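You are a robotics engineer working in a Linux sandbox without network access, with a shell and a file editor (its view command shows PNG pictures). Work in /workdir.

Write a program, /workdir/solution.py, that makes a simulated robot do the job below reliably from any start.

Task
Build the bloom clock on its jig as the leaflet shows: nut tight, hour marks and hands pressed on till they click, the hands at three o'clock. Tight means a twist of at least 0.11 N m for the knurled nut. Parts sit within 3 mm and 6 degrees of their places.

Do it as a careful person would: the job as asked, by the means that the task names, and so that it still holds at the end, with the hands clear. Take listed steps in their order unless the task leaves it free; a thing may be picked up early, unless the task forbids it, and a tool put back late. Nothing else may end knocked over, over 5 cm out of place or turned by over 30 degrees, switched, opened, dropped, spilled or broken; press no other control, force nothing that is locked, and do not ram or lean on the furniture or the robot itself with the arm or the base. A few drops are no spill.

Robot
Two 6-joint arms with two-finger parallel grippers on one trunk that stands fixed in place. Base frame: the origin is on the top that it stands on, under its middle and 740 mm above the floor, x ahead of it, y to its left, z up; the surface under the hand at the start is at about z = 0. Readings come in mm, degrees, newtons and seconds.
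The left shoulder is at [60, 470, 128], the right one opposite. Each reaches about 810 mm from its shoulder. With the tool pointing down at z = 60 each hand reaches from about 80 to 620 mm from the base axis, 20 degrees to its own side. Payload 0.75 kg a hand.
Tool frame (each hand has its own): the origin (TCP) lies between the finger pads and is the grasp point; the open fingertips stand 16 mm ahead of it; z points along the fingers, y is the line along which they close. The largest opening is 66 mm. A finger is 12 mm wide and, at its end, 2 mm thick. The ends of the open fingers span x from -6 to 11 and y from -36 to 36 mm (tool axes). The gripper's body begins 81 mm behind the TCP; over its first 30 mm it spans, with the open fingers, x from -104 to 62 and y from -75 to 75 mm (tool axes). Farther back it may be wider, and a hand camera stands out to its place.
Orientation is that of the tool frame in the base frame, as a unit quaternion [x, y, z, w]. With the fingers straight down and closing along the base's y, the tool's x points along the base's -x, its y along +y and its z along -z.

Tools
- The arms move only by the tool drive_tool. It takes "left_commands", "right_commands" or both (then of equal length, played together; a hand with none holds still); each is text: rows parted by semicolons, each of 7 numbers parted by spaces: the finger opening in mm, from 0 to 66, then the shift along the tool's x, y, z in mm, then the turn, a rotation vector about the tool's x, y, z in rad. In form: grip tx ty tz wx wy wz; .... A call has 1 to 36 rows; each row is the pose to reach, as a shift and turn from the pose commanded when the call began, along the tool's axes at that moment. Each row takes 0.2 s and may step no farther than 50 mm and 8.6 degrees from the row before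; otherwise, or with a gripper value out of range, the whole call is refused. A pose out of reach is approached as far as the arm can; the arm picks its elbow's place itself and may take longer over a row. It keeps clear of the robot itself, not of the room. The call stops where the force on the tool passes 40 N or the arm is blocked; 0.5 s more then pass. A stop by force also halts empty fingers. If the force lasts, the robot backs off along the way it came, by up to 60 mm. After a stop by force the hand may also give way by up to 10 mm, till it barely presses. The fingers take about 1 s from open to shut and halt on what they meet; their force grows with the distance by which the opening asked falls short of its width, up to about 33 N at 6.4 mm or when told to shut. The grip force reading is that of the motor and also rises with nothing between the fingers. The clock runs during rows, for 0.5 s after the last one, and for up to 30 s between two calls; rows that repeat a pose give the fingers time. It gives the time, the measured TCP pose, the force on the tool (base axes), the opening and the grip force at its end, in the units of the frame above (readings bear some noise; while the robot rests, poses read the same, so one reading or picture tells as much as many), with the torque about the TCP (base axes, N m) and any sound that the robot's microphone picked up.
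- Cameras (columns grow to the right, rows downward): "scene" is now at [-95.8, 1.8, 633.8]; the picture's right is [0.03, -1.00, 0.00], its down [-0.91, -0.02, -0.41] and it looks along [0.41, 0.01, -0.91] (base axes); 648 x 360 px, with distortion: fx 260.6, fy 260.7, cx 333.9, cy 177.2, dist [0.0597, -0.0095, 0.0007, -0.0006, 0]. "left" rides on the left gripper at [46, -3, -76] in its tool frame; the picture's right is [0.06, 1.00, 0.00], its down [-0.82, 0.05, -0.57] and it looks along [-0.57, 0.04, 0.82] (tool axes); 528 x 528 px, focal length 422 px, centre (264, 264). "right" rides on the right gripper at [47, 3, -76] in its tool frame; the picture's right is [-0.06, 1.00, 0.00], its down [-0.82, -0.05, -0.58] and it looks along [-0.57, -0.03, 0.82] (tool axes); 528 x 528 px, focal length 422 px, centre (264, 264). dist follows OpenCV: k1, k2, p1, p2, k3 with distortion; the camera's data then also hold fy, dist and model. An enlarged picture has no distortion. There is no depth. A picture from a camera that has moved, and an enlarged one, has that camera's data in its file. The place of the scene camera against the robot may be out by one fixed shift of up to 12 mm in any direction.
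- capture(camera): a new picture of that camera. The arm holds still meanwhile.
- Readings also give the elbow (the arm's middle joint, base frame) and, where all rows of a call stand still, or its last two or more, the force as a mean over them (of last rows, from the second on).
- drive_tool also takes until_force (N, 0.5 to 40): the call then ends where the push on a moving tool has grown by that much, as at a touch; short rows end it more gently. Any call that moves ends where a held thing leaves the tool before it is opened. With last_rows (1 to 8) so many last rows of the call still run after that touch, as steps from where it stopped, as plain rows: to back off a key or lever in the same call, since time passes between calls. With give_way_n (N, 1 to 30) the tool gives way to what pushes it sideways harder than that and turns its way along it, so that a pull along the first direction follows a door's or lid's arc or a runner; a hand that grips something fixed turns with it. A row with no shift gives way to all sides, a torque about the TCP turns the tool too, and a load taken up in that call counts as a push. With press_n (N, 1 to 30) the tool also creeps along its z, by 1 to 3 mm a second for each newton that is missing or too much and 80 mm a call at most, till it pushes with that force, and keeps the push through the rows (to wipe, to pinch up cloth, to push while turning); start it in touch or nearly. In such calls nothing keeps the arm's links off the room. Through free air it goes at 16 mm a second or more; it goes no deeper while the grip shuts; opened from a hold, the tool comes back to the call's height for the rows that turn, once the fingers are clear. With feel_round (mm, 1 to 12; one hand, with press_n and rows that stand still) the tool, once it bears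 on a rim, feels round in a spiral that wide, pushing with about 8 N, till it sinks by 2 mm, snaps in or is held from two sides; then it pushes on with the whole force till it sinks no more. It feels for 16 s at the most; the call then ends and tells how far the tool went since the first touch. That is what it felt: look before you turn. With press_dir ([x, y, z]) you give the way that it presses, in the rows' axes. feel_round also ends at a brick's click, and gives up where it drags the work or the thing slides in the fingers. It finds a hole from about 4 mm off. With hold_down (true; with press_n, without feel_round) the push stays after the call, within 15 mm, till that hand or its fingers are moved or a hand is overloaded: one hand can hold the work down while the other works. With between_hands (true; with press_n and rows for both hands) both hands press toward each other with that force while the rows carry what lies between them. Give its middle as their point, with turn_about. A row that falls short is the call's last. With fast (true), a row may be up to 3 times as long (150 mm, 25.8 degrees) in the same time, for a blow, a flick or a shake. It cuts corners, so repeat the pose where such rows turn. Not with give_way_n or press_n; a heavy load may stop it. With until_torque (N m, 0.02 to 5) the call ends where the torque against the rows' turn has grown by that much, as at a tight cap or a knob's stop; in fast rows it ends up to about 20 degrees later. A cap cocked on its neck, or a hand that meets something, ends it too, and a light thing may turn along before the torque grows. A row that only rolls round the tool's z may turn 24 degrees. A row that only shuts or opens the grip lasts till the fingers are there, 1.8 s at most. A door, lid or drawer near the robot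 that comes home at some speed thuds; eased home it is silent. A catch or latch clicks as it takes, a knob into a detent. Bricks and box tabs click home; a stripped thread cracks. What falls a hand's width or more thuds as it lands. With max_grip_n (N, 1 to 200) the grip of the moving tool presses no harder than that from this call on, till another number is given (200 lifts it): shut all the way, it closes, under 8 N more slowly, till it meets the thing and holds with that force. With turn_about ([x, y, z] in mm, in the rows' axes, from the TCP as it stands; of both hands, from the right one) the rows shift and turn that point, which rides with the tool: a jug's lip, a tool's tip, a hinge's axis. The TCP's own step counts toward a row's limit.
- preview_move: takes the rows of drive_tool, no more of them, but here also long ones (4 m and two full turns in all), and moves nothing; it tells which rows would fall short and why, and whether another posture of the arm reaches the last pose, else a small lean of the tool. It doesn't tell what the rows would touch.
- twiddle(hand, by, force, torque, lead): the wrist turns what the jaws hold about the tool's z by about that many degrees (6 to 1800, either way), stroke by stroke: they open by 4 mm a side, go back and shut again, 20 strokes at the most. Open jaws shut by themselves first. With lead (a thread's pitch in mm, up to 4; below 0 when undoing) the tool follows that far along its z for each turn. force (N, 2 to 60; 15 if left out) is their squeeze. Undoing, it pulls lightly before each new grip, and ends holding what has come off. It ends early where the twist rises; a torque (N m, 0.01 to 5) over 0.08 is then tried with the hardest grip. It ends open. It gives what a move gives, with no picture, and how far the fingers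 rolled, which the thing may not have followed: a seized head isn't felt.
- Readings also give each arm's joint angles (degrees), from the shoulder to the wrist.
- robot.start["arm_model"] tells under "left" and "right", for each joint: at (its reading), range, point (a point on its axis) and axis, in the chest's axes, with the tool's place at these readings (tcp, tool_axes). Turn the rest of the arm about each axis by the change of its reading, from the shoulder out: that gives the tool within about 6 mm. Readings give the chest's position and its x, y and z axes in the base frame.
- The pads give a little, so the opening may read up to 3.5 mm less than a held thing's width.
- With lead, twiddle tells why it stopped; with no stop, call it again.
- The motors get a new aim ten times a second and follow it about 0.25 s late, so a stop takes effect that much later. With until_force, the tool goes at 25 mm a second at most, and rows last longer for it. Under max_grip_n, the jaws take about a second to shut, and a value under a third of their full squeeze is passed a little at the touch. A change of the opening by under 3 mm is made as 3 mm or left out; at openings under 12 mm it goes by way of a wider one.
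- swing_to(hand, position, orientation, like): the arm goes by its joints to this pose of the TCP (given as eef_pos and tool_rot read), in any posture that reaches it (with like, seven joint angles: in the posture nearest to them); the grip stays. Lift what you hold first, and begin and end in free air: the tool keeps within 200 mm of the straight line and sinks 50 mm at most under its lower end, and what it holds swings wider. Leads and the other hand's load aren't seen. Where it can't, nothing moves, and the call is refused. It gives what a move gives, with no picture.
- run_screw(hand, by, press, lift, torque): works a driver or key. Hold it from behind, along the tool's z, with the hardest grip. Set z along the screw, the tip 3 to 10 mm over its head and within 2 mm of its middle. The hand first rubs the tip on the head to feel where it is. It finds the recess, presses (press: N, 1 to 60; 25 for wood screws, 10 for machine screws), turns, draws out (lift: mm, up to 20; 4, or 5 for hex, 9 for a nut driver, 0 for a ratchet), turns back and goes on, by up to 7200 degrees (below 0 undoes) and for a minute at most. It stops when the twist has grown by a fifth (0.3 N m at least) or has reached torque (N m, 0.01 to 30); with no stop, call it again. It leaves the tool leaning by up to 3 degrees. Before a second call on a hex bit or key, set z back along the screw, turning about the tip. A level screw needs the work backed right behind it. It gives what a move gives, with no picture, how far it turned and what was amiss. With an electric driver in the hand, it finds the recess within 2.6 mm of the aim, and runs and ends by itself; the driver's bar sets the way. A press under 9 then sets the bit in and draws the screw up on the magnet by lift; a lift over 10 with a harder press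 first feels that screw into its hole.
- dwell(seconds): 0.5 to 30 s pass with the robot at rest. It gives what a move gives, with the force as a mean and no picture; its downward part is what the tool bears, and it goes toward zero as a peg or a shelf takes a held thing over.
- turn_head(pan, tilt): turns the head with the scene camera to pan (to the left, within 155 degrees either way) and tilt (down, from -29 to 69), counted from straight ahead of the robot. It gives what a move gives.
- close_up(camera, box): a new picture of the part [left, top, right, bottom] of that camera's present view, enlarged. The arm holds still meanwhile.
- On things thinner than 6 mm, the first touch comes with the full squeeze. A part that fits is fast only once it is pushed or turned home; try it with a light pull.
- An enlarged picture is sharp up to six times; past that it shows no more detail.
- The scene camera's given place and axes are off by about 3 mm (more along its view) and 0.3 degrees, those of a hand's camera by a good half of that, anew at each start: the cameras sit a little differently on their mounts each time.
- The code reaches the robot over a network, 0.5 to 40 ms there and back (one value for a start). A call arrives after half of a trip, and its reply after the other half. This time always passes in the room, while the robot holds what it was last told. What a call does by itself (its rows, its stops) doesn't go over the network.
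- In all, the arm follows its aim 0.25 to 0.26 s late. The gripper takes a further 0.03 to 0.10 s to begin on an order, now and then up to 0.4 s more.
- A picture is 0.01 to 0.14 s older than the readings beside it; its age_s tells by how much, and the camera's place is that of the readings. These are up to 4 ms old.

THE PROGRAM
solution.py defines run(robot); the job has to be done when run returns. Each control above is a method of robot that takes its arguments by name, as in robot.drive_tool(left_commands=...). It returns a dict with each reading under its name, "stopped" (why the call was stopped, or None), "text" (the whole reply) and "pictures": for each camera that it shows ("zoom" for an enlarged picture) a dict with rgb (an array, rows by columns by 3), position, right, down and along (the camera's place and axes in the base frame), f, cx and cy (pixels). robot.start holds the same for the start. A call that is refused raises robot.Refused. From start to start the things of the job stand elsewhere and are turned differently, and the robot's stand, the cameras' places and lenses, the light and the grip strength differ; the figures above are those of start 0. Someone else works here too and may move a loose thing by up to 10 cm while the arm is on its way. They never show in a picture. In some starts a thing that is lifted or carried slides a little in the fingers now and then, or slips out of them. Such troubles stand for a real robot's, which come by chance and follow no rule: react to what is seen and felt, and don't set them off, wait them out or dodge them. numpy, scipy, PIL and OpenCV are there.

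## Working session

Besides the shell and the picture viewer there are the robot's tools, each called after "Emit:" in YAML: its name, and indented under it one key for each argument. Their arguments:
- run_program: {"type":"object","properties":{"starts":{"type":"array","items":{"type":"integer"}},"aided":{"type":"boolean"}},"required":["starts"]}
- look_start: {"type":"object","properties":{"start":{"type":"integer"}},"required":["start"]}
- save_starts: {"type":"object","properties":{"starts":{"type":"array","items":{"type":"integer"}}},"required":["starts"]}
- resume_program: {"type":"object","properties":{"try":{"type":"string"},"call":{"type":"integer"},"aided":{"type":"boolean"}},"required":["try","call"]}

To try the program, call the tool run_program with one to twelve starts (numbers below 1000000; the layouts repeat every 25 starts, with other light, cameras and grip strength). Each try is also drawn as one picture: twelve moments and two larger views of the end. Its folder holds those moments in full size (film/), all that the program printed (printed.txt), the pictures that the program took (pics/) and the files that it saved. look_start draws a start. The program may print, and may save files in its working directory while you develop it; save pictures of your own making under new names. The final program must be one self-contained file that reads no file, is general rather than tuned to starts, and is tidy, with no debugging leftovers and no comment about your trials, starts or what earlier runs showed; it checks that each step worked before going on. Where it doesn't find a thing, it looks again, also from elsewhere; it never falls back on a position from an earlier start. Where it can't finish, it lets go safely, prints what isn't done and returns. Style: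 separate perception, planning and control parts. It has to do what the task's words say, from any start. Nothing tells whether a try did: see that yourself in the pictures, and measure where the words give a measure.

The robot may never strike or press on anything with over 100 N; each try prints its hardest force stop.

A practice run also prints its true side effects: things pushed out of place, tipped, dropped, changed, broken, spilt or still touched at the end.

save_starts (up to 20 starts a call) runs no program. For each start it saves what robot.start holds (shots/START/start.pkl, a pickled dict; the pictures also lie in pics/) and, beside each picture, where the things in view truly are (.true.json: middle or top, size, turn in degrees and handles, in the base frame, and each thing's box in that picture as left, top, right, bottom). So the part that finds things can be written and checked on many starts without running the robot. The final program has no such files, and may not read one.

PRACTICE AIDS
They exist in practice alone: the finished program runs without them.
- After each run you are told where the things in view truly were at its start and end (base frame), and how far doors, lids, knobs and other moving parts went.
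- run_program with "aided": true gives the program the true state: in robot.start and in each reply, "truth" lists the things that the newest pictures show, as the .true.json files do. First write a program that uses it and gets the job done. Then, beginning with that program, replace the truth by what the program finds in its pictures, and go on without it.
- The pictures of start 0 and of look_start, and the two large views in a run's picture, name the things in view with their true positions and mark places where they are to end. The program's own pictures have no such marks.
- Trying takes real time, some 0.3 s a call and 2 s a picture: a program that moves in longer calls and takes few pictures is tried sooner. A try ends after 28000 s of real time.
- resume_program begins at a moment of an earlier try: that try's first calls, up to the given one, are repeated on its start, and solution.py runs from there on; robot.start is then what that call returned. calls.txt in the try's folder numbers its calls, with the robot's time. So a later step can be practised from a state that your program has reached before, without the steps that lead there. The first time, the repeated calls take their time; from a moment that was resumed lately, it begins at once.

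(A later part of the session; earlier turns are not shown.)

```bash
cd /workdir; cat src/s_job.py exp/main.py exp/trace.py
```

```text
# ======================================================================================
# The job
# ======================================================================================

class Supply:
    """Finds the loose parts and gets them into the right hand."""

    def __init__(self, rig, hands):
        self.rig, self.bench, self.hands, self.hand = rig, rig.bench, hands, hands[0]

    @property
    def eye(self):
        return self.rig.cameras.present("scene").eye

    def examined(self, part):
        """A loose part as it is known from a close look; None if nothing is made out there."""
        if self.bench.is_examined(part):
            return part
        hand = self.hand if flat_distance(part.frame[:3, 3], self.hand.arm.base[:3, 3]) < 660 else self.hands[1]
        found = hand.examine(part)
        self.bench.replace(part, found)
        return found

    def surveyed(self, kind):
        """What the scene camera takes for parts of a kind; what seems to be of another size comes last."""
        self.rig.survey()
        return sorted((part for part in self.bench.loose if family(part.kind) == family(kind)), key=lambda part: part.kind != kind)

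    def searched(self, kind):
        """What the hands' cameras, going over the bench, take for further parts of a kind."""
        for y, x in product((-200, -380, -20, 160, -520), (150, 330, 480)):
            hand = self.hands[y > 100]
            if hand.look_at(np.array([x, y, 70.0]), 240, best_pitch=30):
                view = overhead([self.rig.cameras.whole(hand.side)], BENCH_LOW, BENCH_HIGH, 1.5)
                found = [part for part in find_parts(view, self.bench) if family(part.kind) == family(kind)]
                trace("search", None, None, at=[x, y], n=len(found))
                yield from (part for part in found if flat_distance(part.frame[:3, 3], view.eye) < view.eye[2]
                            and not any(same_part(part, known) for known in self.bench.loose))

    def relay(self, part, seats):
        """Lays a part that can't go straight to a seat where it can; tells whether that was possible."""
        stops = plan_stopovers(self.bench, self.eye, self.hand.arm.base, part.kind, seats, [part])
        for hand in self.hands:
            if hand.pick(part, plan_grasps(self.bench.solids([part]), hand.arm.base, part, stops, final=False)):
                hand.measure_held()
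                hand.set_down(stops)
                return True
        return False

    def move_aside(self, part):
        """Takes a part in any way and lays it on a free spot as it is; tells whether that was possible."""
        for hand in self.hands:
            if hand.pick(part, plan_rough_grasps(self.bench.solids([part]), hand.arm.base, part)):
                trace("aside", None, None, p=part.frame[:3, 3], axis=part.frame[:3, 2])
                self.put_away(hand, hand.part.frame[:3, :3])
                return True
        return False

    def make_room(self, part):
        """Moves a cramped part aside, or else one of its neighbours; tells whether that was possible."""
        near = sorted(self.bench.loose, key=lambda other: flat_distance(middle_of(other), middle_of(part)))
        near = (self.examined(other) for other in near if flat_distance(middle_of(other), middle_of(part)) < 75)
        return any(other is not None and self.move_aside(other) for other in near)

    def take(self, kind, seats):
        """Picks a part up, or else lays one more handily."""
        for look in (self.surveyed, self.searched):
            awkward = []
            for part in map(self.examined, look(kind)):
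                if part is not None and part.kind == kind:
                    if self.hand.pick(part, plan_grasps(self.bench.solids([part]), self.hand.arm.base, part, seats)):
                        self.hand.measure_held()
                        return
                    awkward.append(part)
                    trace("awkward", None, None, p=part.frame[:3, 3], axis=part.frame[:3, 2])
                    if look == self.searched:
                        break
            if any(self.relay(part, seats) for part in awkward) or any(self.make_room(part) for part in awkward):
                return
        raise Trouble(f"no {kind} can be taken")

    def bring(self, kind, seats):
        """Gets a part into the hand and over one of some seats, and tells which."""
        hand = self.hand
        for _ in range(8):
            if hand.held is None:
                self.take(kind, seats)
            if hand.held is not None and hand.held.kind == kind and hand.seat_among(seats) is not None:
                seat = hand.hover(seats)
                if hand.measure_held():
                    return seat
            elif hand.held is not None:
                self.put_away(hand)
        raise Trouble(f"the {kind} can't be brought to its place")

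    def put_away(self, hand, turn=None):
        """Lays a held part on a free spot: so that it stays, or else leaning as it does with a turn."""
        seats = [(0, part.frame) for part in ways_to_rest(hand.held.kind, self.bench.things(), self.eye, turn)]
        if turn is None and hand.seat_among(seats) is None:
            self.put_away(hand, hand.part.frame[:3, :3])
        else:
            hand.set_down(seats, measure=turn is None)

    def recover(self):
        for hand in self.hands:
            hand.recover()
            if hand.held is not None:
                try:
                    hand.measure_held()
                except Trouble:
                    self.put_away(hand, hand.part.frame[:3, :3])
            if hand.held is not None and hand is not self.hand:
                self.put_away(hand)


class Job:
    """The steps of the leaflet. Each can be begun anew after a mishap."""

    def __init__(self, robot):
        self.rig = Rig(robot)
        self.bench, self.cameras = self.rig.bench, self.rig.cameras
        self.hand, self.pair = Hand(self.rig, "right"), Pair(self.rig)
        self.supply = Supply(self.rig, [self.hand, Hand(self.rig, "left")])
        self.movement = self.nut = None
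        self.clicks = None  # how many had been heard before a part was set in that is not home yet

    def steps(self):
        marks = [(f"{size} {number + 1}", partial(self.fit_mark, size))
                 for size in ("large mark", "small mark") for number in range(HOUR_SIZE.count(size))]
        return [("finding the kit", self.rig.set_up), ("measuring the jig", self.measure_jig), ("movement", self.fit_movement),
                ("washer", self.fit_washer), ("face", self.fit_face), ("nut", self.fit_nut),
                ("screwing the nut down", partial(self.screw_nut, 1.4)), ("squaring the face", self.square_face),
                ("tightening the nut", self.screw_nut), ("measuring the face", self.measure_face), *marks,
                ("hour hand", partial(self.fit_hand, "hour hand", 3)), ("minute hand", partial(self.fit_hand, "minute hand", 12))]

    def recover(self):
        self.pair.recover()
        self.supply.recover()

    def measure_jig(self):
        bench = self.bench
        if not self.hand.look_at(apply(bench.jig, 52 * UP), 200):
            raise Trouble("there is no place from which to look at the jig")
        view = self.hand.close_view(apply(bench.jig, 30 * UP), 110)
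        jig, share, _ = fit_outline([view], jig_outline, bench.jig, (2, 2, 0.5, 0, 0, 1), (3, 1.5, 0.8, 0.4))
        trace("jig", view, jig, d=jig[:3, 3] - bench.jig[:3, 3], share=share)
        if share < 0.5:
            raise Trouble("the jig is not where it was seen")
        bench.jig = jig

    def bring_to_shaft(self, kind, turn):
        """Lets a part down over the movement's shaft; gives its seat."""
        seat = self.supply.bring(kind, [(0, pose(apply(self.movement, SEAT_HEIGHT[kind] * UP), turn))])
        self.movement = locate_shaft(self.hand.close_view(apply(self.movement, 38 * UP), 20), self.movement, SEAT_HEIGHT[kind])
        seat = pose(apply(self.movement, SEAT_HEIGHT[kind] * UP), seat[:3, :3])
        self.hand.lower(seat)
        return seat

    def leave(self, seat, within):
        """Lets go of a part that is not pressed on, and makes sure that it lies in its seat; gives it as it is seen."""
        part = Part(self.hand.let_go().kind, seat)
        view = self.hand.view_of(part, 6)
        seen = measure_part(view, [part], 4)
        trace("left", view, seen, part=part)
        if seen is None or flat_distance(seen.frame[:3, 3], seat[:3, 3]) > within:
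            raise Trouble(f"the {part.kind} does not lie in its place")
        self.bench.fitted.append(seen)
        return seen

    def fit_movement(self):
        seat = self.supply.bring("movement", [(0, pose([*self.bench.jig[:2, 3], NEST_FLOOR], self.bench.jig[:3, :3]))])
        self.hand.lower(seat)
        self.movement = self.leave(seat, 2.5).frame

    def fit_washer(self):
        self.leave(self.bring_to_shaft("washer", np.eye(3)), 2.5)

    def fit_face(self):
        pair, bench = self.pair, self.bench
        self.rig.survey()
        bench.face = self.rig.locate_face()[1]
        shaft = locate_shaft(self.cameras.close("scene", apply(self.movement, 35 * UP), 30), self.movement, FACE_HEIGHT - NEST_FLOOR)
        seat = pose([*shaft[:2, 3], FACE_HEIGHT], rot_z(FACE_LEAD) @ bench.jig[:3, :3])
        pair.take(seat)
        pair.lift(FACE_HEIGHT + 60)
        pair.bring_to(shifted(seat, 60 * UP), 5, 20)
        pair.bring_to(shifted(seat, 32 * UP), 0.8)
        pair.bring_to(shifted(seat, 17.5 * UP), 0.5, 4)
        pair.carry(shifted(seat, -1.5 * UP), 3)
        pair.let_go()
        pair.look()
        bench.face = pair.face
        if np.linalg.norm(pair.face[:3, 3] - seat[:3, 3]) > 2.5 or np.linalg.norm(turn_vector(seat[:3, :3].T @ pair.face[:3, :3])) > 3.5:
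            raise Trouble("the face does not lie in its place")
        bench.face = pose([*pair.face[:2, 3], FACE_HEIGHT], rot_z(heading(pair.face[:3, 0])))

    def fit_nut(self):
        self.nut = self.leave(shifted(self.bring_to_shaft("nut", np.eye(3)), LOOSE_HEIGHT["nut"] * UP), 3.0)

    def screw_nut(self, gap=-np.inf):
        """Screws the nut down till it is tight, or till no more than a gap is left under it."""
        hand, seat = self.hand, self.movement @ pose(SEAT_HEIGHT["nut"] * UP)
        hand.arm.grip = GRIPS["nut"].width + RELEASE
        hand.stand_over(self.nut.frame[:3, 3], HOVER, -150)
        for _ in range(14):
            old, (self.nut, tight) = self.nut, hand.turn_nut(self.nut, seat)
            self.bench.fitted = [self.nut if part is old else part for part in self.bench.fitted]
            if tight or self.nut.frame[2, 3] < seat[2, 3] + gap:
                hand.arm.slide(backed(hand.arm.tool, HOVER))
                return
        raise Trouble("the nut does not come down")

    def square_face(self):
        """Turns the face back if it has turned while the nut went on."""
        bench, pair = self.bench, self.pair
        for _ in range(3):
            self.rig.make_way()
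            bench.face = self.rig.locate_face()[1]
            seat = pose(bench.face[:3, 3], rot_z(FACE_LEAD) @ bench.jig[:3, :3])
            trace("square", None, None, yaw=heading(bench.face[:3, 0]) - heading(bench.jig[:3, 0]))
            if angle_between(bench.face[:3, 0], seat[:3, 0]) < 2.5:
                return
            pair.take(seat)
            pair.bring_to(seat, 1.0)
            pair.let_go()
        raise Trouble("the face can't be set square")

    def measure_face(self):
        """Measures the face anew now that it is fixed, and the arm against it."""
        self.rig.make_way()
        self.rig.calibrate_scene([FACE_HEIGHT])
        self.rig.calibrate(self.hand.arm, 5)
        trace("face", None, None, p=self.bench.face[:3, 3], yaw=heading(self.bench.face[:3, 0]), m=self.movement[:3, 3])
        self.movement = pose([*self.bench.face[:2, 3], NEST_FLOOR], self.movement[:3, :3])

    def set_in(self, seat, clicks):
        """Presses the held part into its seat, as hard as the grip allows, and lets go of it."""
        hand = self.hand
        hand.press(hand.held.frame[:3, 3], clicks, (10, 15, 20))
        trace("pushed", None, None, off=hand.part.frame[:3, 3] - seat[:3, 3], clicks=self.rig.link.clicks - clicks)
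        self.bench.fitted.append(Part(hand.held.kind, seat))
        self.clicks = clicks
        hand.let_go()

    def press_home(self):
        """Presses from above on the part that was set in last, if it has not clicked yet."""
        part = self.bench.fitted[-1]
        if self.rig.link.clicks == self.clicks:
            seen = self.hand.see_seated(part)
            if seen is None:
                self.bench.fitted.pop()
                self.clicks = None
                raise Trouble(f"the {part.kind} has not stayed in its place")
            self.hand.tap(seen, self.clicks)
        if self.rig.link.clicks == self.clicks:
            raise Trouble(f"the {part.kind} does not click")
        self.clicks = None

    def fit_mark(self, size):
        if self.clicks is None:
            face = self.bench.face
            holes = {hour: face @ pose(HOUR_HOLES[hour] - MARK_PIN * UP) for hour in range(12) if HOUR_SIZE[hour] == size}
            free = [hole for hole in holes.values() if not any(same_part(Part(size, hole), part) for part in self.bench.fitted)]
            seat = self.supply.bring(size, [(0, hole) for hole in free])
            hour = min(holes, key=lambda hour: flat_distance(holes[hour][:3, 3], seat[:3, 3]))
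            hole = locate_hole(self.hand.close_view(apply(face, HOUR_HOLES[hour]), 14), face, hour)
            trace("hole", None, None, hour=hour, d=hole - apply(face, HOUR_HOLES[hour]), pitch=angle_between(self.hand.held.frame[:3, 2], -UP))
            seat, clicks = pose(hole - MARK_PIN * UP, seat[:3, :3]), self.rig.link.clicks
            self.hand.lower(seat)
            self.set_in(seat, clicks)
        self.press_home()

    def fit_hand(self, kind, hour):
        hand = self.hand
        if self.clicks is None:
            twelve = heading(self.bench.face[:3, 0] + self.bench.jig[:3, 0])
            clicks, seat = self.rig.link.clicks, self.bring_to_shaft(kind, rot_z(twelve - 30 * hour))
            if self.rig.link.clicks == clicks:
                hand.measure_held()
                if abs(wrap(heading(hand.part.frame[:3, 0]) - heading(seat[:3, 0]))) > 2.0:
                    raise Trouble(f"the {kind} has turned in the fingers")
            self.set_in(seat, clicks)
        self.press_home()
        hand.see_seated(self.bench.fitted[-1])
def make(robot):
    J=Job(robot); J.rig.extra=dict(hand=J.hand,lefthand=J.supply.hands[1],pair=J.pair,job=J); return J.rig
def job(robot):
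    rig,stage=begin(robot,make); J=rig.extra['job']; steps=J.steps(); names=[n for n,_ in steps]
    at=0 if stage is None else names.index(stage)+1
    for name,step in steps[at:]:
        if name in SKIP: continue
        for k in range(5):
            try:
                if k: J.recover()
                step(); break
            except Trouble as t: trace('TROUBLE',None,None,why=str(t))
        else: print('FAILED at',name); return
        checkpoint(name)
    rig.make_way(); print('done')
SKIP=[]


import pickle,time,os,glob
np.set_printoptions(precision=2, suppress=True, linewidth=200)
_T=[]; _R=[None]; LOG=[]
def small(v):
    d=dict(v.__dict__); d['rgb']=np.clip(d['rgb'],0,255).astype(np.uint8); d['channels']={}; return d
def now():
    return max(a.reply['time'] for a in _R[0].arms.values()) if _R[0] else 0
def trace(tag,view,result,**kw):
    n=len(_T); _T.append(tag); txt=f'{n:3d} t={now():.0f} {tag}'
    kw={k:(tuple(v) if isinstance(v,Part) else v) for k,v in kw.items()}
    if isinstance(result,Part):
        txt+=f' {result.kind} {result.frame[:3,3]} tilt {angle_between(result.frame[:3,2],UP):.1f} {LOG}'
        if 'part' in kw: d=inverse(kw['part'][1])@result.frame; txt+=f' d={result.frame[:3,3]-kw["part"][1][:3,3]} {turn_vector(d[:3,:3])}'
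    elif view is not None and 'part' in kw: txt+=f' NONE {kw["part"][0]} {kw["part"][1][:3,3]} {LOG}'
    txt+=''.join(f' {k}={np.round(np.array(v,float),2) if not isinstance(v,str) else v}' for k,v in kw.items() if k!='part' and np.size(v)<13)
    open('trace.txt','a').write(txt.replace('np.float64','')+'\n')
    if view is not None:
        pickle.dump((tag,small(view),tuple(result) if isinstance(result,Part) else result,kw,{s:(a.tool,a.opening) for s,a in _R[0].arms.items()}),open(f'v{n:03d}.pkl','wb'))
_drive=drive_together
def drive_together(aims,**o):
    try: _drive(aims,**o)
    finally:
        for self,rows in aims.items():
            r=self.reply; extra=[l for l in r['text'].split('\n') if not l.startswith(('left','right','time','chest','head')) or 'out of reach' in l]
            P_,A_=joint_axes(self.stated_base,self.read); F_=np.array(r[self.side+'_wrist_force']); tau=-((np.cross(self.stated[:3,3]-P_,F_)/1000+r[self.side+'_ft_torque'])*A_).sum(1)
            open('tau.txt','a').write(' '.join(f'{x:.3f}' for x in (r['time'],self.side=='right',*tau,*(self.aim-self.aim_for(self.joints)),*self.joints))+'\n')
            open('drive.txt','a').write(f"{r['time']:.1f} {self.side[0]} n={len(rows)} {self.tool[:3,3]} q={self.joints.round(1)} F={np.array(r[self.side+'_wrist_force'])} op={self.opening} gf={r[self.side+'_grasp_force']} {r['stopped'] or ''} {extra or ''}\n")
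_settle=Arm.settle
def _slog(self,point,target,within,*a,**k):
    t=self.reply['time']; ok=False
    try: _settle(self,point,target,within,*a,**k); ok=True
    finally: trace('settle',None,None,ok=ok,secs=self.reply['time']-t,miss=target-apply(self.tool,point))
Arm.settle=_slog
class _Proxy:
    def __init__(s,robot): s._r=robot; s.start=robot.start; s.Refused=robot.Refused; s.calls=0; s.last_time=0; s.timed_call=0
    def __getattr__(s,name):
        f=getattr(s._r,name)
        def call(*a,**k):
            s.calls+=1; r=f(*a,**k)
            if 'time' in r: s.last_time=r['time']; s.timed_call=s.calls
            return r
        return call
def _plain(x):
    if isinstance(x,tuple) and hasattr(x,'_fields'): return ('@'+type(x).__name__,[_plain(v) for v in x],id(x))
    if isinstance(x,list): return [_plain(v) for v in x]
    if isinstance(x,dict): return {k:_plain(v) for k,v in x.items()}
    return x
def _fancy(x,memo):
    if isinstance(x,tuple) and x and isinstance(x[0],str) and x[0][:1]=='@':
        if x[2] not in memo: memo[x[2]]=globals()[x[0][1:]](*[_fancy(v,memo) for v in x[1]])
        return memo[x[2]]
    if isinstance(x,list): return [_fancy(v,memo) for v in x]
    if isinstance(x,dict): return {k:_fancy(v,memo) for k,v in x.items()}
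    return x
def _holders(rig): return dict(cal=rig.calibration,bench=rig.bench,cams=rig.cameras,rig=rig,**rig.arms,**getattr(rig,'extra',{}))
def checkpoint(name):
    rig=_R[0]; rob=rig.link.robot; ok=(np.ndarray,list,dict,tuple,float,int,str,bool,type(None))
    r=rob.dwell(seconds=0.5)
    state={k:{n:_plain(v) for n,v in o.__dict__.items() if isinstance(v,ok) and n not in('arms','extra')} for k,o in _holders(rig).items()}
    run=os.path.basename(os.getcwd())
    pickle.dump(dict(name=name,start=dict(rob.start),calls=rob.calls,time=r['time'],n=len(_T),state=state),open(f'/workdir/ckpt/{run}_{rob.calls}_{r["time"]:.1f}.pkl','wb'))
    open('trace.txt','a').write(f'== checkpoint {name} call {rob.calls} t={r["time"]:.1f}\n')
def begin(robot,make=None):
    rob=_Proxy(robot); t=robot.start['time']; ck=None
    if t>1:
        s=os.getcwd().split('_')[-1]; s=[p for p in os.path.basename(os.getcwd()).split('_') if p.startswith('start')][0]
        fs=sorted(glob.glob(f'/workdir/ckpt/*_{s}_*.pkl'),key=lambda f:abs(float(f[:-4].split('_')[-1])-t))
        ck=pickle.load(open(fs[0],'rb')); rob.start=ck['start']; rob.calls=ck['calls']; _T.extend([0]*ck['n']); print('resumed',fs[0],t)
    rig=(make or Rig)(rob); _R[0]=rig
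    if ck:
        memo={}
        for k,o in _holders(rig).items(): o.__dict__.update(_fancy(ck['state'].get(k,{}),memo))
        for a in rig.arms.values(): a.take(robot.start)
    return rig,ck and ck['name']

def run(robot):
    import traceback
    try: job(robot)
    except Exception: open('trace.txt','a').write(traceback.format_exc()); print('EXC')
```

```bash
cd /workdir; cat src/k_bench.py src/l_plan.py src/l_transfer.py src/l_zface.py
```

```text
# ======================================================================================
# Planning: what stands where, and how near an arm comes to it
# ======================================================================================

class Solid:
    """A convex obstacle: all that lies behind some planes and, given a radius, within that of its frame's z."""

    def __init__(self, frame, planes, radius=None, margin=0.0):
        self.back, self.planes, self.radius, self.margin = inverse(frame), np.array(planes, float), radius, margin

    @classmethod
    def box(cls, frame, low, high, margin=0.0):
        return cls(frame, np.c_[np.r_[-np.eye(3), np.eye(3)], np.r_[np.negative(low), high]], None, margin)

    @classmethod
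    def drum(cls, frame, radius, bottom, top, margin=0.0):
        return cls(frame, [[0, 0, -1, -bottom], [0, 0, 1, top]], radius, margin)

    def distance(self, points):
        local = apply(self.back, points)
        beyond = local @ self.planes[:, :3].T - self.planes[:, 3]
        if self.radius is not None:
            beyond = np.c_[beyond, np.hypot(local[:, 0], local[:, 1]) - self.radius]
        return np.sqrt((np.maximum(beyond, 0) ** 2).sum(1)) + np.minimum(beyond.max(1), 0) - self.margin


def part_solids(part, margin=0.0):
    solids = [Solid.drum(part.frame, max(radius for radius, _ in piece), piece[0][1], piece[-1][1], margin) for piece in PIECES[part.kind]]
    if part.kind == "movement":
        solids.append(Solid.box(part.frame, (-CASE_HALF, -CASE_HALF, 0), (CASE_HALF, CASE_HALF, CASE_TOP), margin))
    if part.kind in BLADE_LENGTH:
        solids.append(Solid.box(part.frame, (0, -5, 0), (BLADE_LENGTH[part.kind], 5, 1.5), margin))
    return solids


def box_skin(low, high, step):
    """Points on the surface of a box."""
    lines = [np.linspace(a, b, int((b - a) / step) + 2) for a, b in zip(low, high)]
    points = np.array(list(product(*lines)))
    return points[np.any((points == low) | (points == high), axis=1)]


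@lru_cache(maxsize=None)
def hand_balls(opening):
    """Balls (x, y, z, radius) that stand for a hand; the radii also allow for errors in its turn."""
    balls = [np.c_[skin, np.full(len(skin), 5.0)] for skin in (box_skin(*box, 15) for box in HAND_BOXES)]
    for height in (0, 3, 6, 10, 15, 21, 28, 36, 44, 52, 61, 70, 80, 92):
        least, most, inner, outer = (np.interp(height, FINGER[:, 0], column) for column in FINGER.T[1:])
        section = np.unique(box_skin((least, inner, 0), (most, outer, 0), 5 + height / 8), axis=0)
        for side in (-1, 1):
            balls.append(np.c_[section[:, 0], side * (section[:, 1] + opening / 2),
                               np.tile([FINGERTIP_Z - height, 0.05 * height], (len(section), 1))])
    return np.concatenate(balls)


def part_balls(part):
    """Balls that stand for a part that is carried."""
    points = [circle(radius, height, 8) for piece in PIECES[part.kind] for radius, height in piece]
    if part.kind == "movement":
        points.append(box_skin((-CASE_HALF, -CASE_HALF, 0), (CASE_HALF, CASE_HALF, CASE_TOP), 9))
    if part.kind in BLADE_LENGTH:
        points.append(box_skin((0, -4, 0), (BLADE_LENGTH[part.kind], 4, 1), 6))
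    points = apply(part.frame, np.concatenate(points))
    return np.c_[points, np.zeros(len(points))]


class Bench:
    """What is known of the table and the things on it."""

    def __init__(self):
        self.leaflet = self.jig = self.board = self.face = self.face_rest = None
        self.loose = []
        self.examined = []
        self.fitted = []

    def replace(self, old, new):
        """Puts a closer measure of a loose part, or nothing, in the place of an older one."""
        self.loose = [part for part in self.loose if part is not old and (new is None or not same_part(part, new))]
        if new is not None:
            self.loose.append(new)
            self.examined.append(new)

    def is_examined(self, part):
        return any(part is other for other in self.examined)

    def on_board(self, point, inset=0.0):
        return self.board is not None and np.all(np.abs(apply(inverse(self.board), point)[:2]) < np.subtract(BOARD_HALF, inset))

    def on_face(self, point, inset=0.0):
        return self.face is not None and flat_distance(point, self.face[:3, 3]) < FACE_RADIUS - inset

    def on_jig(self, point, inset=0.0):
        return self.jig is not None and flat_distance(point, self.jig[:3, 3]) < JIG_RADIUS - inset

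    def foot_under(self, view, pixel, rise):
        """The foot of a thing of which a pixel shows a point this high, on the first top that can bear it."""
        tops = [(BOARD_TOP, self.on_board), (JIG_TOP, self.on_jig)]
        if self.face is not None:
            tops.insert(0, (self.face[2, 3], self.on_face))
        for height, bears in tops:
            if bears(view.on_plane(pixel, height + rise), 3):
                return view.on_plane(pixel, height + rise) - rise * UP
        return view.on_plane(pixel, rise) - rise * UP

    def may_lie_at(self, point):
        """Whether a loose part may lie here, in the open part of this work place."""
        return min(solid.distance(point[None] + 12 * UP)[0] + solid.margin for solid in self.room()) > 0

    def room(self):
        """The robot's own feet, the bounds of the work place and the leaflet."""
        solids = [Solid.drum(pose(), 45, 0, 700, 10)]
        solids += [Solid.drum(pose(shoulder * [1, 1, 0]), radius, 0, top, 5) for shoulder in SHOULDER.values()
                   for radius, top in ((103, 20), (80, 165))]
        if self.jig is not None:
            solids += [Solid(self.jig, [[0, 1, 0, WALL_Y]], margin=10), Solid(self.jig, [[0, -1, 0, -NEIGHBOUR_Y], [0, 0, 1, 25]], margin=5),
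                       Solid(self.jig @ pose(NEIGHBOUR_LEAFLET), [[*rot_y(25) @ [-1, 0, 0], 0], [0, -1, 0, 0]], margin=5)]
        if self.leaflet is not None:
            solids.append(Solid(self.leaflet, [[*rot_y(LEAFLET_LEAN) @ [-1, 0, 0], 0], [0, 0, 1, LEAFLET_HEIGHT],
                                               [0, 1, 0, LEAFLET_HALF_WIDTH + 8], [0, -1, 0, LEAFLET_HALF_WIDTH + 8]], margin=5))
        return solids

    def solids(self, without=(), face=True):
        """All obstacles but some parts."""
        return self.things(without, face) + [Solid(pose(), [[0, 0, 1, 0]])]

    def things(self, without=(), face=True):
        """The same but for the table."""
        solids = self.room()
        if self.jig is not None:
            solids += [Solid.drum(self.jig, JIG_RADIUS, 0, JIG_TOP),
                       Solid.box(self.jig, (-NEST_OUTER, -NEST_OUTER, 0), (NEST_OUTER, NEST_OUTER, NEST_TOP))]
            solids += [Solid.drum(self.jig @ pose(place), POST_RADIUS, 0, POST_TOP) for place in circle(POST_CIRCLE, 0, 6)]
        if self.board is not None:
            solids += [Solid.box(self.board, (-BOARD_HALF[0], -BOARD_HALF[1], 0), (*BOARD_HALF, BOARD_TOP)),
                       Solid.drum(self.board @ pose(BOARD_POST), 6, 0, WASHER_REST)]
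        if self.face_rest is not None:
            solids.append(Solid.drum(self.face_rest, FACE_REST_RADIUS, 0, FACE_REST_TOP))
        if self.face is not None and face:
            solids.append(Solid.drum(self.face, FACE_RADIUS, -FACE_THICKNESS, 0))
        for parts, margin in ((self.loose, 1.5), (self.fitted, 0.0)):
            solids += [solid for part in parts if not any(part is other for other in without) for solid in part_solids(part, margin)]
        return solids


def clearance(solids, base, joints, opening, held=None, enough=30.0):
    """How near an arm comes to obstacles, counted up to what is enough; `held` is a part in its tool frame."""
    elbow, wrist, tool = arm_chain(base, joints)
    balls = hand_balls(round(opening))
    if held is not None:
        balls = np.concatenate([balls, part_balls(held)])
    points = np.concatenate([apply(tool, balls[:, :3]), np.linspace(elbow, wrist, 8)])
    radii = np.r_[balls[:, 3], np.full(8, LINK_RADIUS)]
    # Only what comes near a few large balls round the hand has to be looked at closely.
    coarse = np.concatenate([apply(tool, [[0, 0, 0], [-15, 0, -110]]), np.linspace(elbow, wrist, 4)])
    sizes = np.array([100, 130, 90, 90, 90, 90])
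    return min([enough] + [(solid.distance(points) - radii).min() for solid in solids
                           if (solid.distance(coarse) - sizes).min() < enough])


# ======================================================================================
# Planning: postures, ways and looks
# ======================================================================================

# About where a hand's camera is in the tool frame, and the way from there to the fingertips.
EYE = np.mean(list(CAMERA_PLACE.values()), 0)
SIGHT = unit(np.array([-43.0, 0.0, 89.0]))


def elbow_room(base, joints):
    """How much farther the back of the elbow may go toward the wall."""
    return apply(base, rot_z(joints[0]) @ rot_y(joints[1]) @ (UPPER_ARM * UP))[1] - ELBOW_LEAST_Y


def posture(base, tool):
    """Joint angles for a tool pose, if they lie within the ranges that are used."""
    joints = joints_for(base, tool)
    usable = joints is not None and np.all((joints > JOINT_LOW) & (joints < JOINT_HIGH)) and elbow_room(base, joints) > 0
    return joints if usable else None


def strain(joints):
    """How awkward a posture is."""
    return max(0, 75 - joints[2]) / 8 + (joints[3] / 60) ** 2 + max(0, 45 - joints[4]) / 12 + (joints[5] / 110) ** 2


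def by_cost(options, extra):
    """Of (cost, option) pairs, those that are possible, in the order of their cost once extra(option) is added."""
    queue = [(cost, index, False, option) for index, (cost, option) in enumerate(options)]
    heapify(queue)
    while queue and queue[0][0] < np.inf:
        cost, index, whole, option = heappop(queue)
        if whole:
            yield cost, option
        else:
            heappush(queue, (cost + extra(option), index, True, option))


def cheapest(options):
    return next(options, (np.inf, None))


def park_posture(base):
    """Where an arm waits, out of the scene camera's way."""
    return posture(base, pose(base[:3, 3] * [1, 0.8, 0] + [240, 0, 300], TOOL_DOWN))


def raised(base, joints, height):
    """A posture lifted till the TCP is at least this high, and drawn in or out as far as that needs."""
    tool = tool_pose(base, joints)
    inward = -rot_z(joints[0])[:, 0]
    for pull in sorted(range(-200, 200, 20), key=abs):
        result = posture(base, shifted(tool, max(0, height - tool[2, 3]) * UP + pull * inward))
        if result is not None:
            return result
    return joints


def leg_size(base, start, end):
    """How far the TCP goes and how far the tool turns between two postures, at the quickest rate on the way."""
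    tools = [tool_pose(base, joints) for joints in np.linspace(start, end, 5)]
    steps = [inverse(before) @ after for before, after in zip(tools, tools[1:])]
    return (4 * max(np.linalg.norm(step[:3, 3]) for step in steps),
            4 * max(np.linalg.norm(turn_vector(step[:3, :3])) for step in steps))


def gentle_shares(strides):
    """The share of a way that is done after each row, if it is so many full strides long and begins and ends gently."""
    count = int(strides) + 3
    paces = np.minimum(np.minimum(np.arange(count) + 1, count - np.arange(count)), 3)
    return np.cumsum(paces) / paces.sum()


def plan_slide(base, start, goal, stride):
    """Postures, one for each row, that take the tool straight from one pose to another."""
    step = inverse(start) @ goal
    strides = max(np.linalg.norm(step[:3, 3]) / stride, np.linalg.norm(turn_vector(step[:3, :3])) / 5)
    postures = [joints_for(base, blend(start, goal, share)) for share in gentle_shares(strides)]
    if any(joints is None for joints in postures):
        raise Trouble("a pose is out of reach")
    return postures


def fewest_joints(rates, miss, enough):
    """A change of one or two of the finer joints that makes up for a miss, given how each joint moves the point."""
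    best = (np.inf, None)
    for chosen in ([], [0], [4], [3], [0, 4], [3, 4], [0, 3]):
        change = np.zeros(6)
        if chosen:
            change[chosen] = np.linalg.lstsq(rates[chosen].T, miss, rcond=None)[0]
        left = np.linalg.norm(miss - change @ rates)
        effort = np.abs(change) @ np.linalg.norm(rates, axis=1) / max(np.linalg.norm(miss), 1e-3)
        best = min(best, (100 * max(0, left - enough) + len(chosen) + effort + 0.4 * (3 in chosen), change), key=lambda pair: pair[0])
    return best[1]


def plan_way(solids, base, start, goal, opening, held=None, keep=25.0):
    """Postures between which an arm can go straight, as low as it keeps clear. The ends may lie nearer to things."""
    ends = [(tool_pose(base, joints)[:3, 3], clearance(solids, base, joints, opening, held, keep)) for joints in (start, goal)]
    least_room = min(elbow_room(base, start), 0) - 3

    def free(before, after, growth):
        length, turn = leg_size(base, before, after)
        for joints in np.linspace(before, after, int(length / 15 + turn / 8) + 2):
            place = tool_pose(base, joints)[:3, 3]
            need = min(keep, *(gap - 1 + growth * np.linalg.norm(place - end) for end, gap in ends))
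            if elbow_room(base, joints) < least_room or clearance(solids, base, joints, opening, held, keep) < need:
                return False
        return True

    def drawn_back(joints, distance):
        result = posture(base, backed(tool_pose(base, joints), distance))
        return joints if result is None else result

    for growth, (first, last) in product((0.15, 0.03), product((0, 45), repeat=2)):
        out, back = drawn_back(start, first), drawn_back(goal, last)
        for middle, height in product(([], [park_posture(base)]), (0, 60, 100, 130, 170, 230, 300)):
            way = [start, out, raised(base, out, height), *middle, raised(base, back, height), back, goal]
            way = way[:1] + [after for before, after in zip(way, way[1:]) if np.abs(after - before).max() > 1e-3]
            if all(free(before, after, growth) for before, after in zip(way, way[1:])):
                return way[1:]
    raise Trouble("there is no free way")


def looking(target, distance, turn):
    """The tool pose with this turn whose camera has a point in line with the fingertips."""
    return pose(target - turn @ (EYE + distance * SIGHT), turn)


def in_sight(solids, eye, point, radius):
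    """Whether a ball round a point can be seen, but for what is right next to it."""
    span = np.linalg.norm(eye - point)
    steps = np.arange(2 * radius + 6, span, 4.0)
    line = point + steps[:, None] * (eye - point) / span
    return all(np.all(solid.distance(line) > radius * (1 - steps / span)) for solid in solids)


def merged(bench, found, eye):
    """The loose parts, from those found in a new picture and those known before."""
    solids, parts = bench.solids(bench.loose), list(found)
    for old in bench.loose:
        near = [new for new in parts if same_part(new, old)]
        hidden = not in_sight(solids, eye, middle_of(old) + 3 * UP, 0) or not in_sight(solids, eye + [0, 0, -40], middle_of(old), 0)
        if near and bench.is_examined(old) or hidden:
            parts = [new for new in parts if not any(new is other for other in near)] + [old]
    return parts


def plan_looks(solids, base, target, distance, opening, avoid=(), best_pitch=0):
    """Tool poses, with their costs, from which the hand's camera sees a point, from other sides than those to be avoided."""
    def hindrance(tool):
        free = in_sight(solids, apply(tool, EYE), target, 8) and clearance(solids, base, posture(base, tool), opening) > 15
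        return 0 if free else np.inf

    options = []
    for yaw, pitch in product(range(-165, 181, 15), (0, -15, 15, -30, 30)):
        tool = looking(target, distance, tool_turn(yaw, pitch))
        joints = posture(base, tool)
        if joints is not None and all(angle_between(tool[:3, :3] @ SIGHT, sight) > 20 for sight in avoid):
            options.append((strain(joints) + abs(pitch - best_pitch) / 20, tool))
    return by_cost(options, hindrance)


def plan_face_looks(solids, base, face, count, keep):
    """Postures from which a hand's camera sees the face, as unlike each other as may be; an easy one comes first."""
    options, outward = [], heading(face[:3, 3] - base[:3, 3])
    for distance, bearing, slant, roll in product((230, 330, 450, 600), (-50, -20, 0, 20, 50), (10, 30, 45, 57), (-100, -45, 0, 45, 100)):
        turn = tool_turn(outward + bearing + roll)
        turn = swing_onto(turn @ SIGHT, rot_z(outward + bearing) @ rot_y(-slant) @ -UP) @ turn
        joints = posture(base, looking(face[:3, 3], distance, turn))
        if joints is not None and joints[1] > -25 and clearance(solids, base, joints, WIDE_OPEN, None, keep + 1) > keep:
            options.append((strain(joints) + abs(distance - 330) / 50 + slant / 30, joints))
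    chosen = [joints for _, joints in sorted(options, key=lambda option: option[0])[:1]]
    while 0 < len(chosen) < min(count, len(options)):
        chosen.append(max((joints for _, joints in options),
                          key=lambda joints: min(np.linalg.norm((joints - other) * [2, 2, 2, 1, 1.5, 0.6]) for other in chosen)))
    return chosen[:1] + sorted(chosen[1:], key=lambda joints: joints[5])


# ======================================================================================
# Planning: grasps and transfers
# ======================================================================================

# How a part is to be taken: the tool's pose in the part's frame, and the fingers' opening on the way in.
Grasp = namedtuple("Grasp", "tool opening")
HOVER = 28.0
RELEASE = 8.0


def squared(held):
    """A round part in the tool frame, turned about its axis so that its y lies across the fingers."""
    if held.kind not in ROUND:
        return held
    return Part(held.kind, held.frame @ pose(rotation=rot_z(heading(held.frame[1]) - 90)))


def spins_of(frame):
    """The turns about a levelled frame's axis at which the fingers close level."""
    return range(0, 360, 15) if abs(frame[2, 2]) > 0.97 else (0, 180)


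def equivalents(kind, frame):
    """The frames in which a part would sit the same."""
    spins = spins_of(frame) if kind in ROUND else range(0, 360, 90 if kind == "movement" else 360)
    return [frame @ pose(rotation=rot_z(spin)) for spin in spins]


def tool_on(kind, spin, pitch):
    """The tool's pose in a part's frame, with the fingertips as far down its sides as they may be."""
    grip, turn, slant = GRIPS[kind], tool_turn(spin, pitch), wrap(pitch, 180)
    if abs(slant) > 62:
        return pose(grip.middle * UP - turn @ (FINGERTIPS - 2 * UP), turn)
    aside = -2.6 if kind == "nut" and pitch == 0 else np.clip(-slant / 22, -2, 2)
    beyond = grip.middle - grip.lowest - (5 - abs(aside)) * abs(np.sin(np.radians(slant)))
    return pose((grip.middle + beyond * np.sign(turn[2, 2])) * UP - turn @ (FINGERTIPS + [aside, 0, 0]), turn)


def approach(tool):
    """The poses by which a hand comes to a grasp and leaves it."""
    return [backed(tool, distance) for distance in (0, 10, HOVER)] + [shifted(tool, HOVER * UP)]


def hover_over(tool, rise):
    """A pose this much higher, and shifted so that the hand's camera sees past what it holds."""
    sight = tool[:3, :3] @ SIGHT
    away = unit(tool[:3, 0] * [-1, -1, 0])
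    return shifted(tool, rise * UP + 21 * sight[2] ** 2 * away * (1 if sight @ away > -0.1 else -1))


def pose_cost(base, tool):
    """How awkward a tool pose is; infinite if it can't be had."""
    lean = angle_between(tool[:3, 2], -UP)
    joints = posture(base, tool) if lean < 61 else None
    return np.inf if joints is None else strain(joints) + (lean / 25) ** 2


def sight_cost(kind, spin):
    """A clock hand is best held with its blade aslant toward the camera, where it shows and hides nothing."""
    aslant = abs(wrap(spin))
    return 0 if kind not in BLADE_LENGTH or 105 <= aslant <= 150 else 2 if aslant in (0, 90) else np.inf


def room_cost(solids, base, tools, opening):
    """How cramped the first of some poses is; infinite if the hand can't be at each of them."""
    postures = [posture(base, tool) for tool in (shifted(tools[0], 5 * UP), *tools)]
    if any(joints is None for joints in postures) or any(clearance(solids, base, joints, opening + 2, None, 1) < 0.5 for joints in postures[1:]):
        return np.inf
    return 4 - clearance(solids, base, postures[0], opening + 12, None, 4)


def plan_seating(solids, base, held, seats, slack=0.0):
    """Of the seats, listed with a cost each, the best one for a part that is held so, and its whole cost."""
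    back = inverse(held.frame)

    def room(seat):
        tool = shifted(seat @ back, slack * UP)
        tools = [tool, backed(tool, HOVER / 2), backed(tool, HOVER), hover_over(tool, 20 + GATES[held.kind][0][0])]
        return room_cost(solids, base, tools, GRIPS[held.kind].width + RELEASE)

    options = [(cost + pose_cost(base, frame @ back), frame) for cost, seat in seats for frame in equivalents(held.kind, seat)]
    return cheapest(by_cost(options, room))


def plan_grasps(solids, base, part, seats, final=True):
    """Ways to take a part, with their costs, so that it can be brought to one of the seats, final ones or not."""
    kind, frame = part
    steep = kind in MARKS and (tilt_of(frame) > 15 or any(tilt_of(seat) > 15 for _, seat in seats))
    pitches = range(-175, 181, 5) if steep else {sense * pitch for pitch in (0, 10, 18, 25, 32, 39, 46) for sense in (-1, 1)}
    seatings = {}

    def rest_of_cost(option):
        spin, pitch, opening = option
        key = (pitch, 0 if kind in ROUND else spin)
        if key not in seatings:
            seatings[key] = plan_seating(solids, base, Part(kind, inverse(tool_on(kind, key[1], pitch))), seats)[0]
        if seatings[key] == np.inf:
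            return np.inf
        return seatings[key] + room_cost(solids, base, approach(frame @ tool_on(kind, spin, pitch)), opening)

    poses = [(pose_cost(base, frame @ tool_on(kind, spin, pitch)) + (sight_cost(kind, spin) if final else 0), spin, pitch)
             for spin in spins_of(frame) for pitch in pitches]
    options = [(cost + extra, (spin, pitch, GRIPS[kind].width + gap)) for cost, spin, pitch in poses for gap, extra in ((12, 0), (6, 2))]
    return ((cost, Grasp(tool_on(kind, spin, pitch), opening)) for cost, (spin, pitch, opening) in by_cost(options, rest_of_cost))


def plan_rough_grasps(solids, base, part):
    """Any holds on a part for which there is room, across whichever of its sides, with their costs."""
    corners = apply(part.frame, np.concatenate([turned_body(piece) for piece in PIECES[part.kind]]))
    options = []
    for yaw, pitch, aside in product(range(0, 360, 10), (0, -15, 15, -30, 30, 40), (0, -2.5, 2.5, -4.5, 4.5)):
        turn = tool_turn(yaw, pitch)
        across = (corners - middle_of(part)) @ turn[:, 1]
        tips = middle_of(part) + turn[:, 1] * (across.max() + across.min()) / 2
        tips[2] = corners[:, 2].min() + 0.3 * np.ptp(corners[:, 2]) + 4 * abs(np.sin(np.radians(pitch)))
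        tool = pose(tips - turn @ (FINGERTIPS + [aside, 0, 0]), turn)
        options.append((pose_cost(base, tool) + abs(aside) + np.ptp(across) / 2, Grasp(inverse(part.frame) @ tool, np.ptp(across) + 4.5)))
    return by_cost(options, lambda grasp: room_cost(solids, base, approach(part.frame @ grasp.tool), grasp.opening))


def plan_tap(solids, base, top, opening):
    """The tool pose that sets the corners of both fingertips on a point."""
    tools = [pose(top - turn @ FINGER_CORNER, turn) for turn in (tool_turn(yaw, 8) for yaw in range(0, 360, 15))]
    options = [(pose_cost(base, tool), tool) for tool in tools]
    _, tool = cheapest(by_cost(options, lambda tool: room_cost(solids, base, approach(tool), opening)))
    if tool is None:
        raise Trouble("there is no room to press from above")
    return tool


def free_spots(things, eye, count):
    """Places on the table, well apart, that are roomy, handy for the right arm and in the scene camera's sight."""
    points = np.array(list(product(range(130, 471, 20), range(-430, 31, 20), [10.0])))
    points = points[np.linalg.norm((points - SHOULDER["right"])[:, :2], axis=1) > 250]
    room = np.min([thing.distance(points) for thing in things], 0)
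    worth = np.minimum(room, 110) - 0.15 * np.abs(np.linalg.norm((points - SHOULDER["right"])[:, :2], axis=1) - 340)
    spots = []
    for index in np.argsort(-worth):
        apart = all(flat_distance(points[index], spot) > 90 for spot in spots)
        if len(spots) < count and apart and room[index] > 35 and in_sight(things, eye, points[index], 8):
            spots.append(points[index] * [1, 1, 0])
    return spots


def ways_to_rest(kind, things, eye, turn=None):
    """Ways to lay a part on a free spot of the table: so that it stays, or else leaning as it does with a turn."""
    if turn is not None:
        turns = [rot_z(way) @ turn for way in range(0, 360, 30)]
    else:
        turns = [rot_z(way) for way in range(0, 360, 45 if kind in BLADE_LENGTH else 360)]
        turns += [rot_z(way) @ rot_y(90) for way in range(0, 360, 45) if kind in MARKS]
    parts = [resting(kind, spot, 0, turn) for spot in free_spots(things, eye, 3) for turn in turns]
    return [part for part in parts if min(thing.distance(part_balls(part)[:, :3]).min() for thing in things) > 10]


def plan_stopovers(bench, eye, base, kind, seats, without=()):
    """Those of them from which an arm can take the part on to one of the seats, with a cost each."""
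    solids = bench.solids(without)
    stops = [(cheapest(plan_grasps(solids, base, part, seats))[0], part.frame) for part in ways_to_rest(kind, bench.things(without), eye)]
    return [(cost, frame) for cost, frame in stops if cost < np.inf]


# ======================================================================================
# Planning: the face between two hands
# ======================================================================================

RIM_OPENING = 50.0
RIM_LEAN = 26.0
RIM_GAP = 9.0


def rim_point(bite):
    """The point of the tool frame between the fingers' far edges, this high over their ends."""
    return np.array([np.interp(bite, FINGER[:, 0], FINGER[:, 1]), 0, FINGERTIP_Z - bite])


def tool_at_rim(bearing, bite, gap=0.0):
    """In the face's frame, the pose of a hand whose two fingers lean under the rim at a bearing, or stand off it by a gap."""
    half = RIM_OPENING / 2 + np.interp(bite, FINGER[:, 0], FINGER[:, 3])
    turn = tool_turn(bearing + 180, -RIM_LEAN)
    touch = rot_z(bearing) @ [np.sqrt(FACE_RADIUS ** 2 - half ** 2) + gap, 0, -FACE_THICKNESS]
    return pose(touch - turn @ rim_point(bite), turn)


def plan_rim_hold(solids, bases, face, seat, bite):
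    """For each hand, the bearing in the face's frame at which it best takes the face to bring it to its seat."""
    def spread(bearing):
        return {"left": bearing, "right": bearing + 180}

    def cost(bearing):
        total = 0.0
        for (side, own), frame in product(spread(bearing).items(), (face, seat)):
            tools = [frame @ tool_at_rim(own, bite, gap) for gap in (0, RIM_GAP)] + [shifted(frame @ tool_at_rim(own, bite), 50 * UP)]
            postures = [posture(bases[side], tool) for tool in tools]
            if any(joints is None for joints in postures):
                return np.inf
            room = min(clearance(solids, bases[side], joints, RIM_OPENING, None, 10) for joints in postures)
            total += np.inf if room < 1.5 else max(map(strain, postures)) + (10 - room) / 2
        return total

    least, bearing = min((cost(bearing), bearing) for bearing in range(20, 161, 5))
    if least == np.inf:
        raise Trouble("there is no room for both hands at the face's rim")
    return spread(bearing)
```

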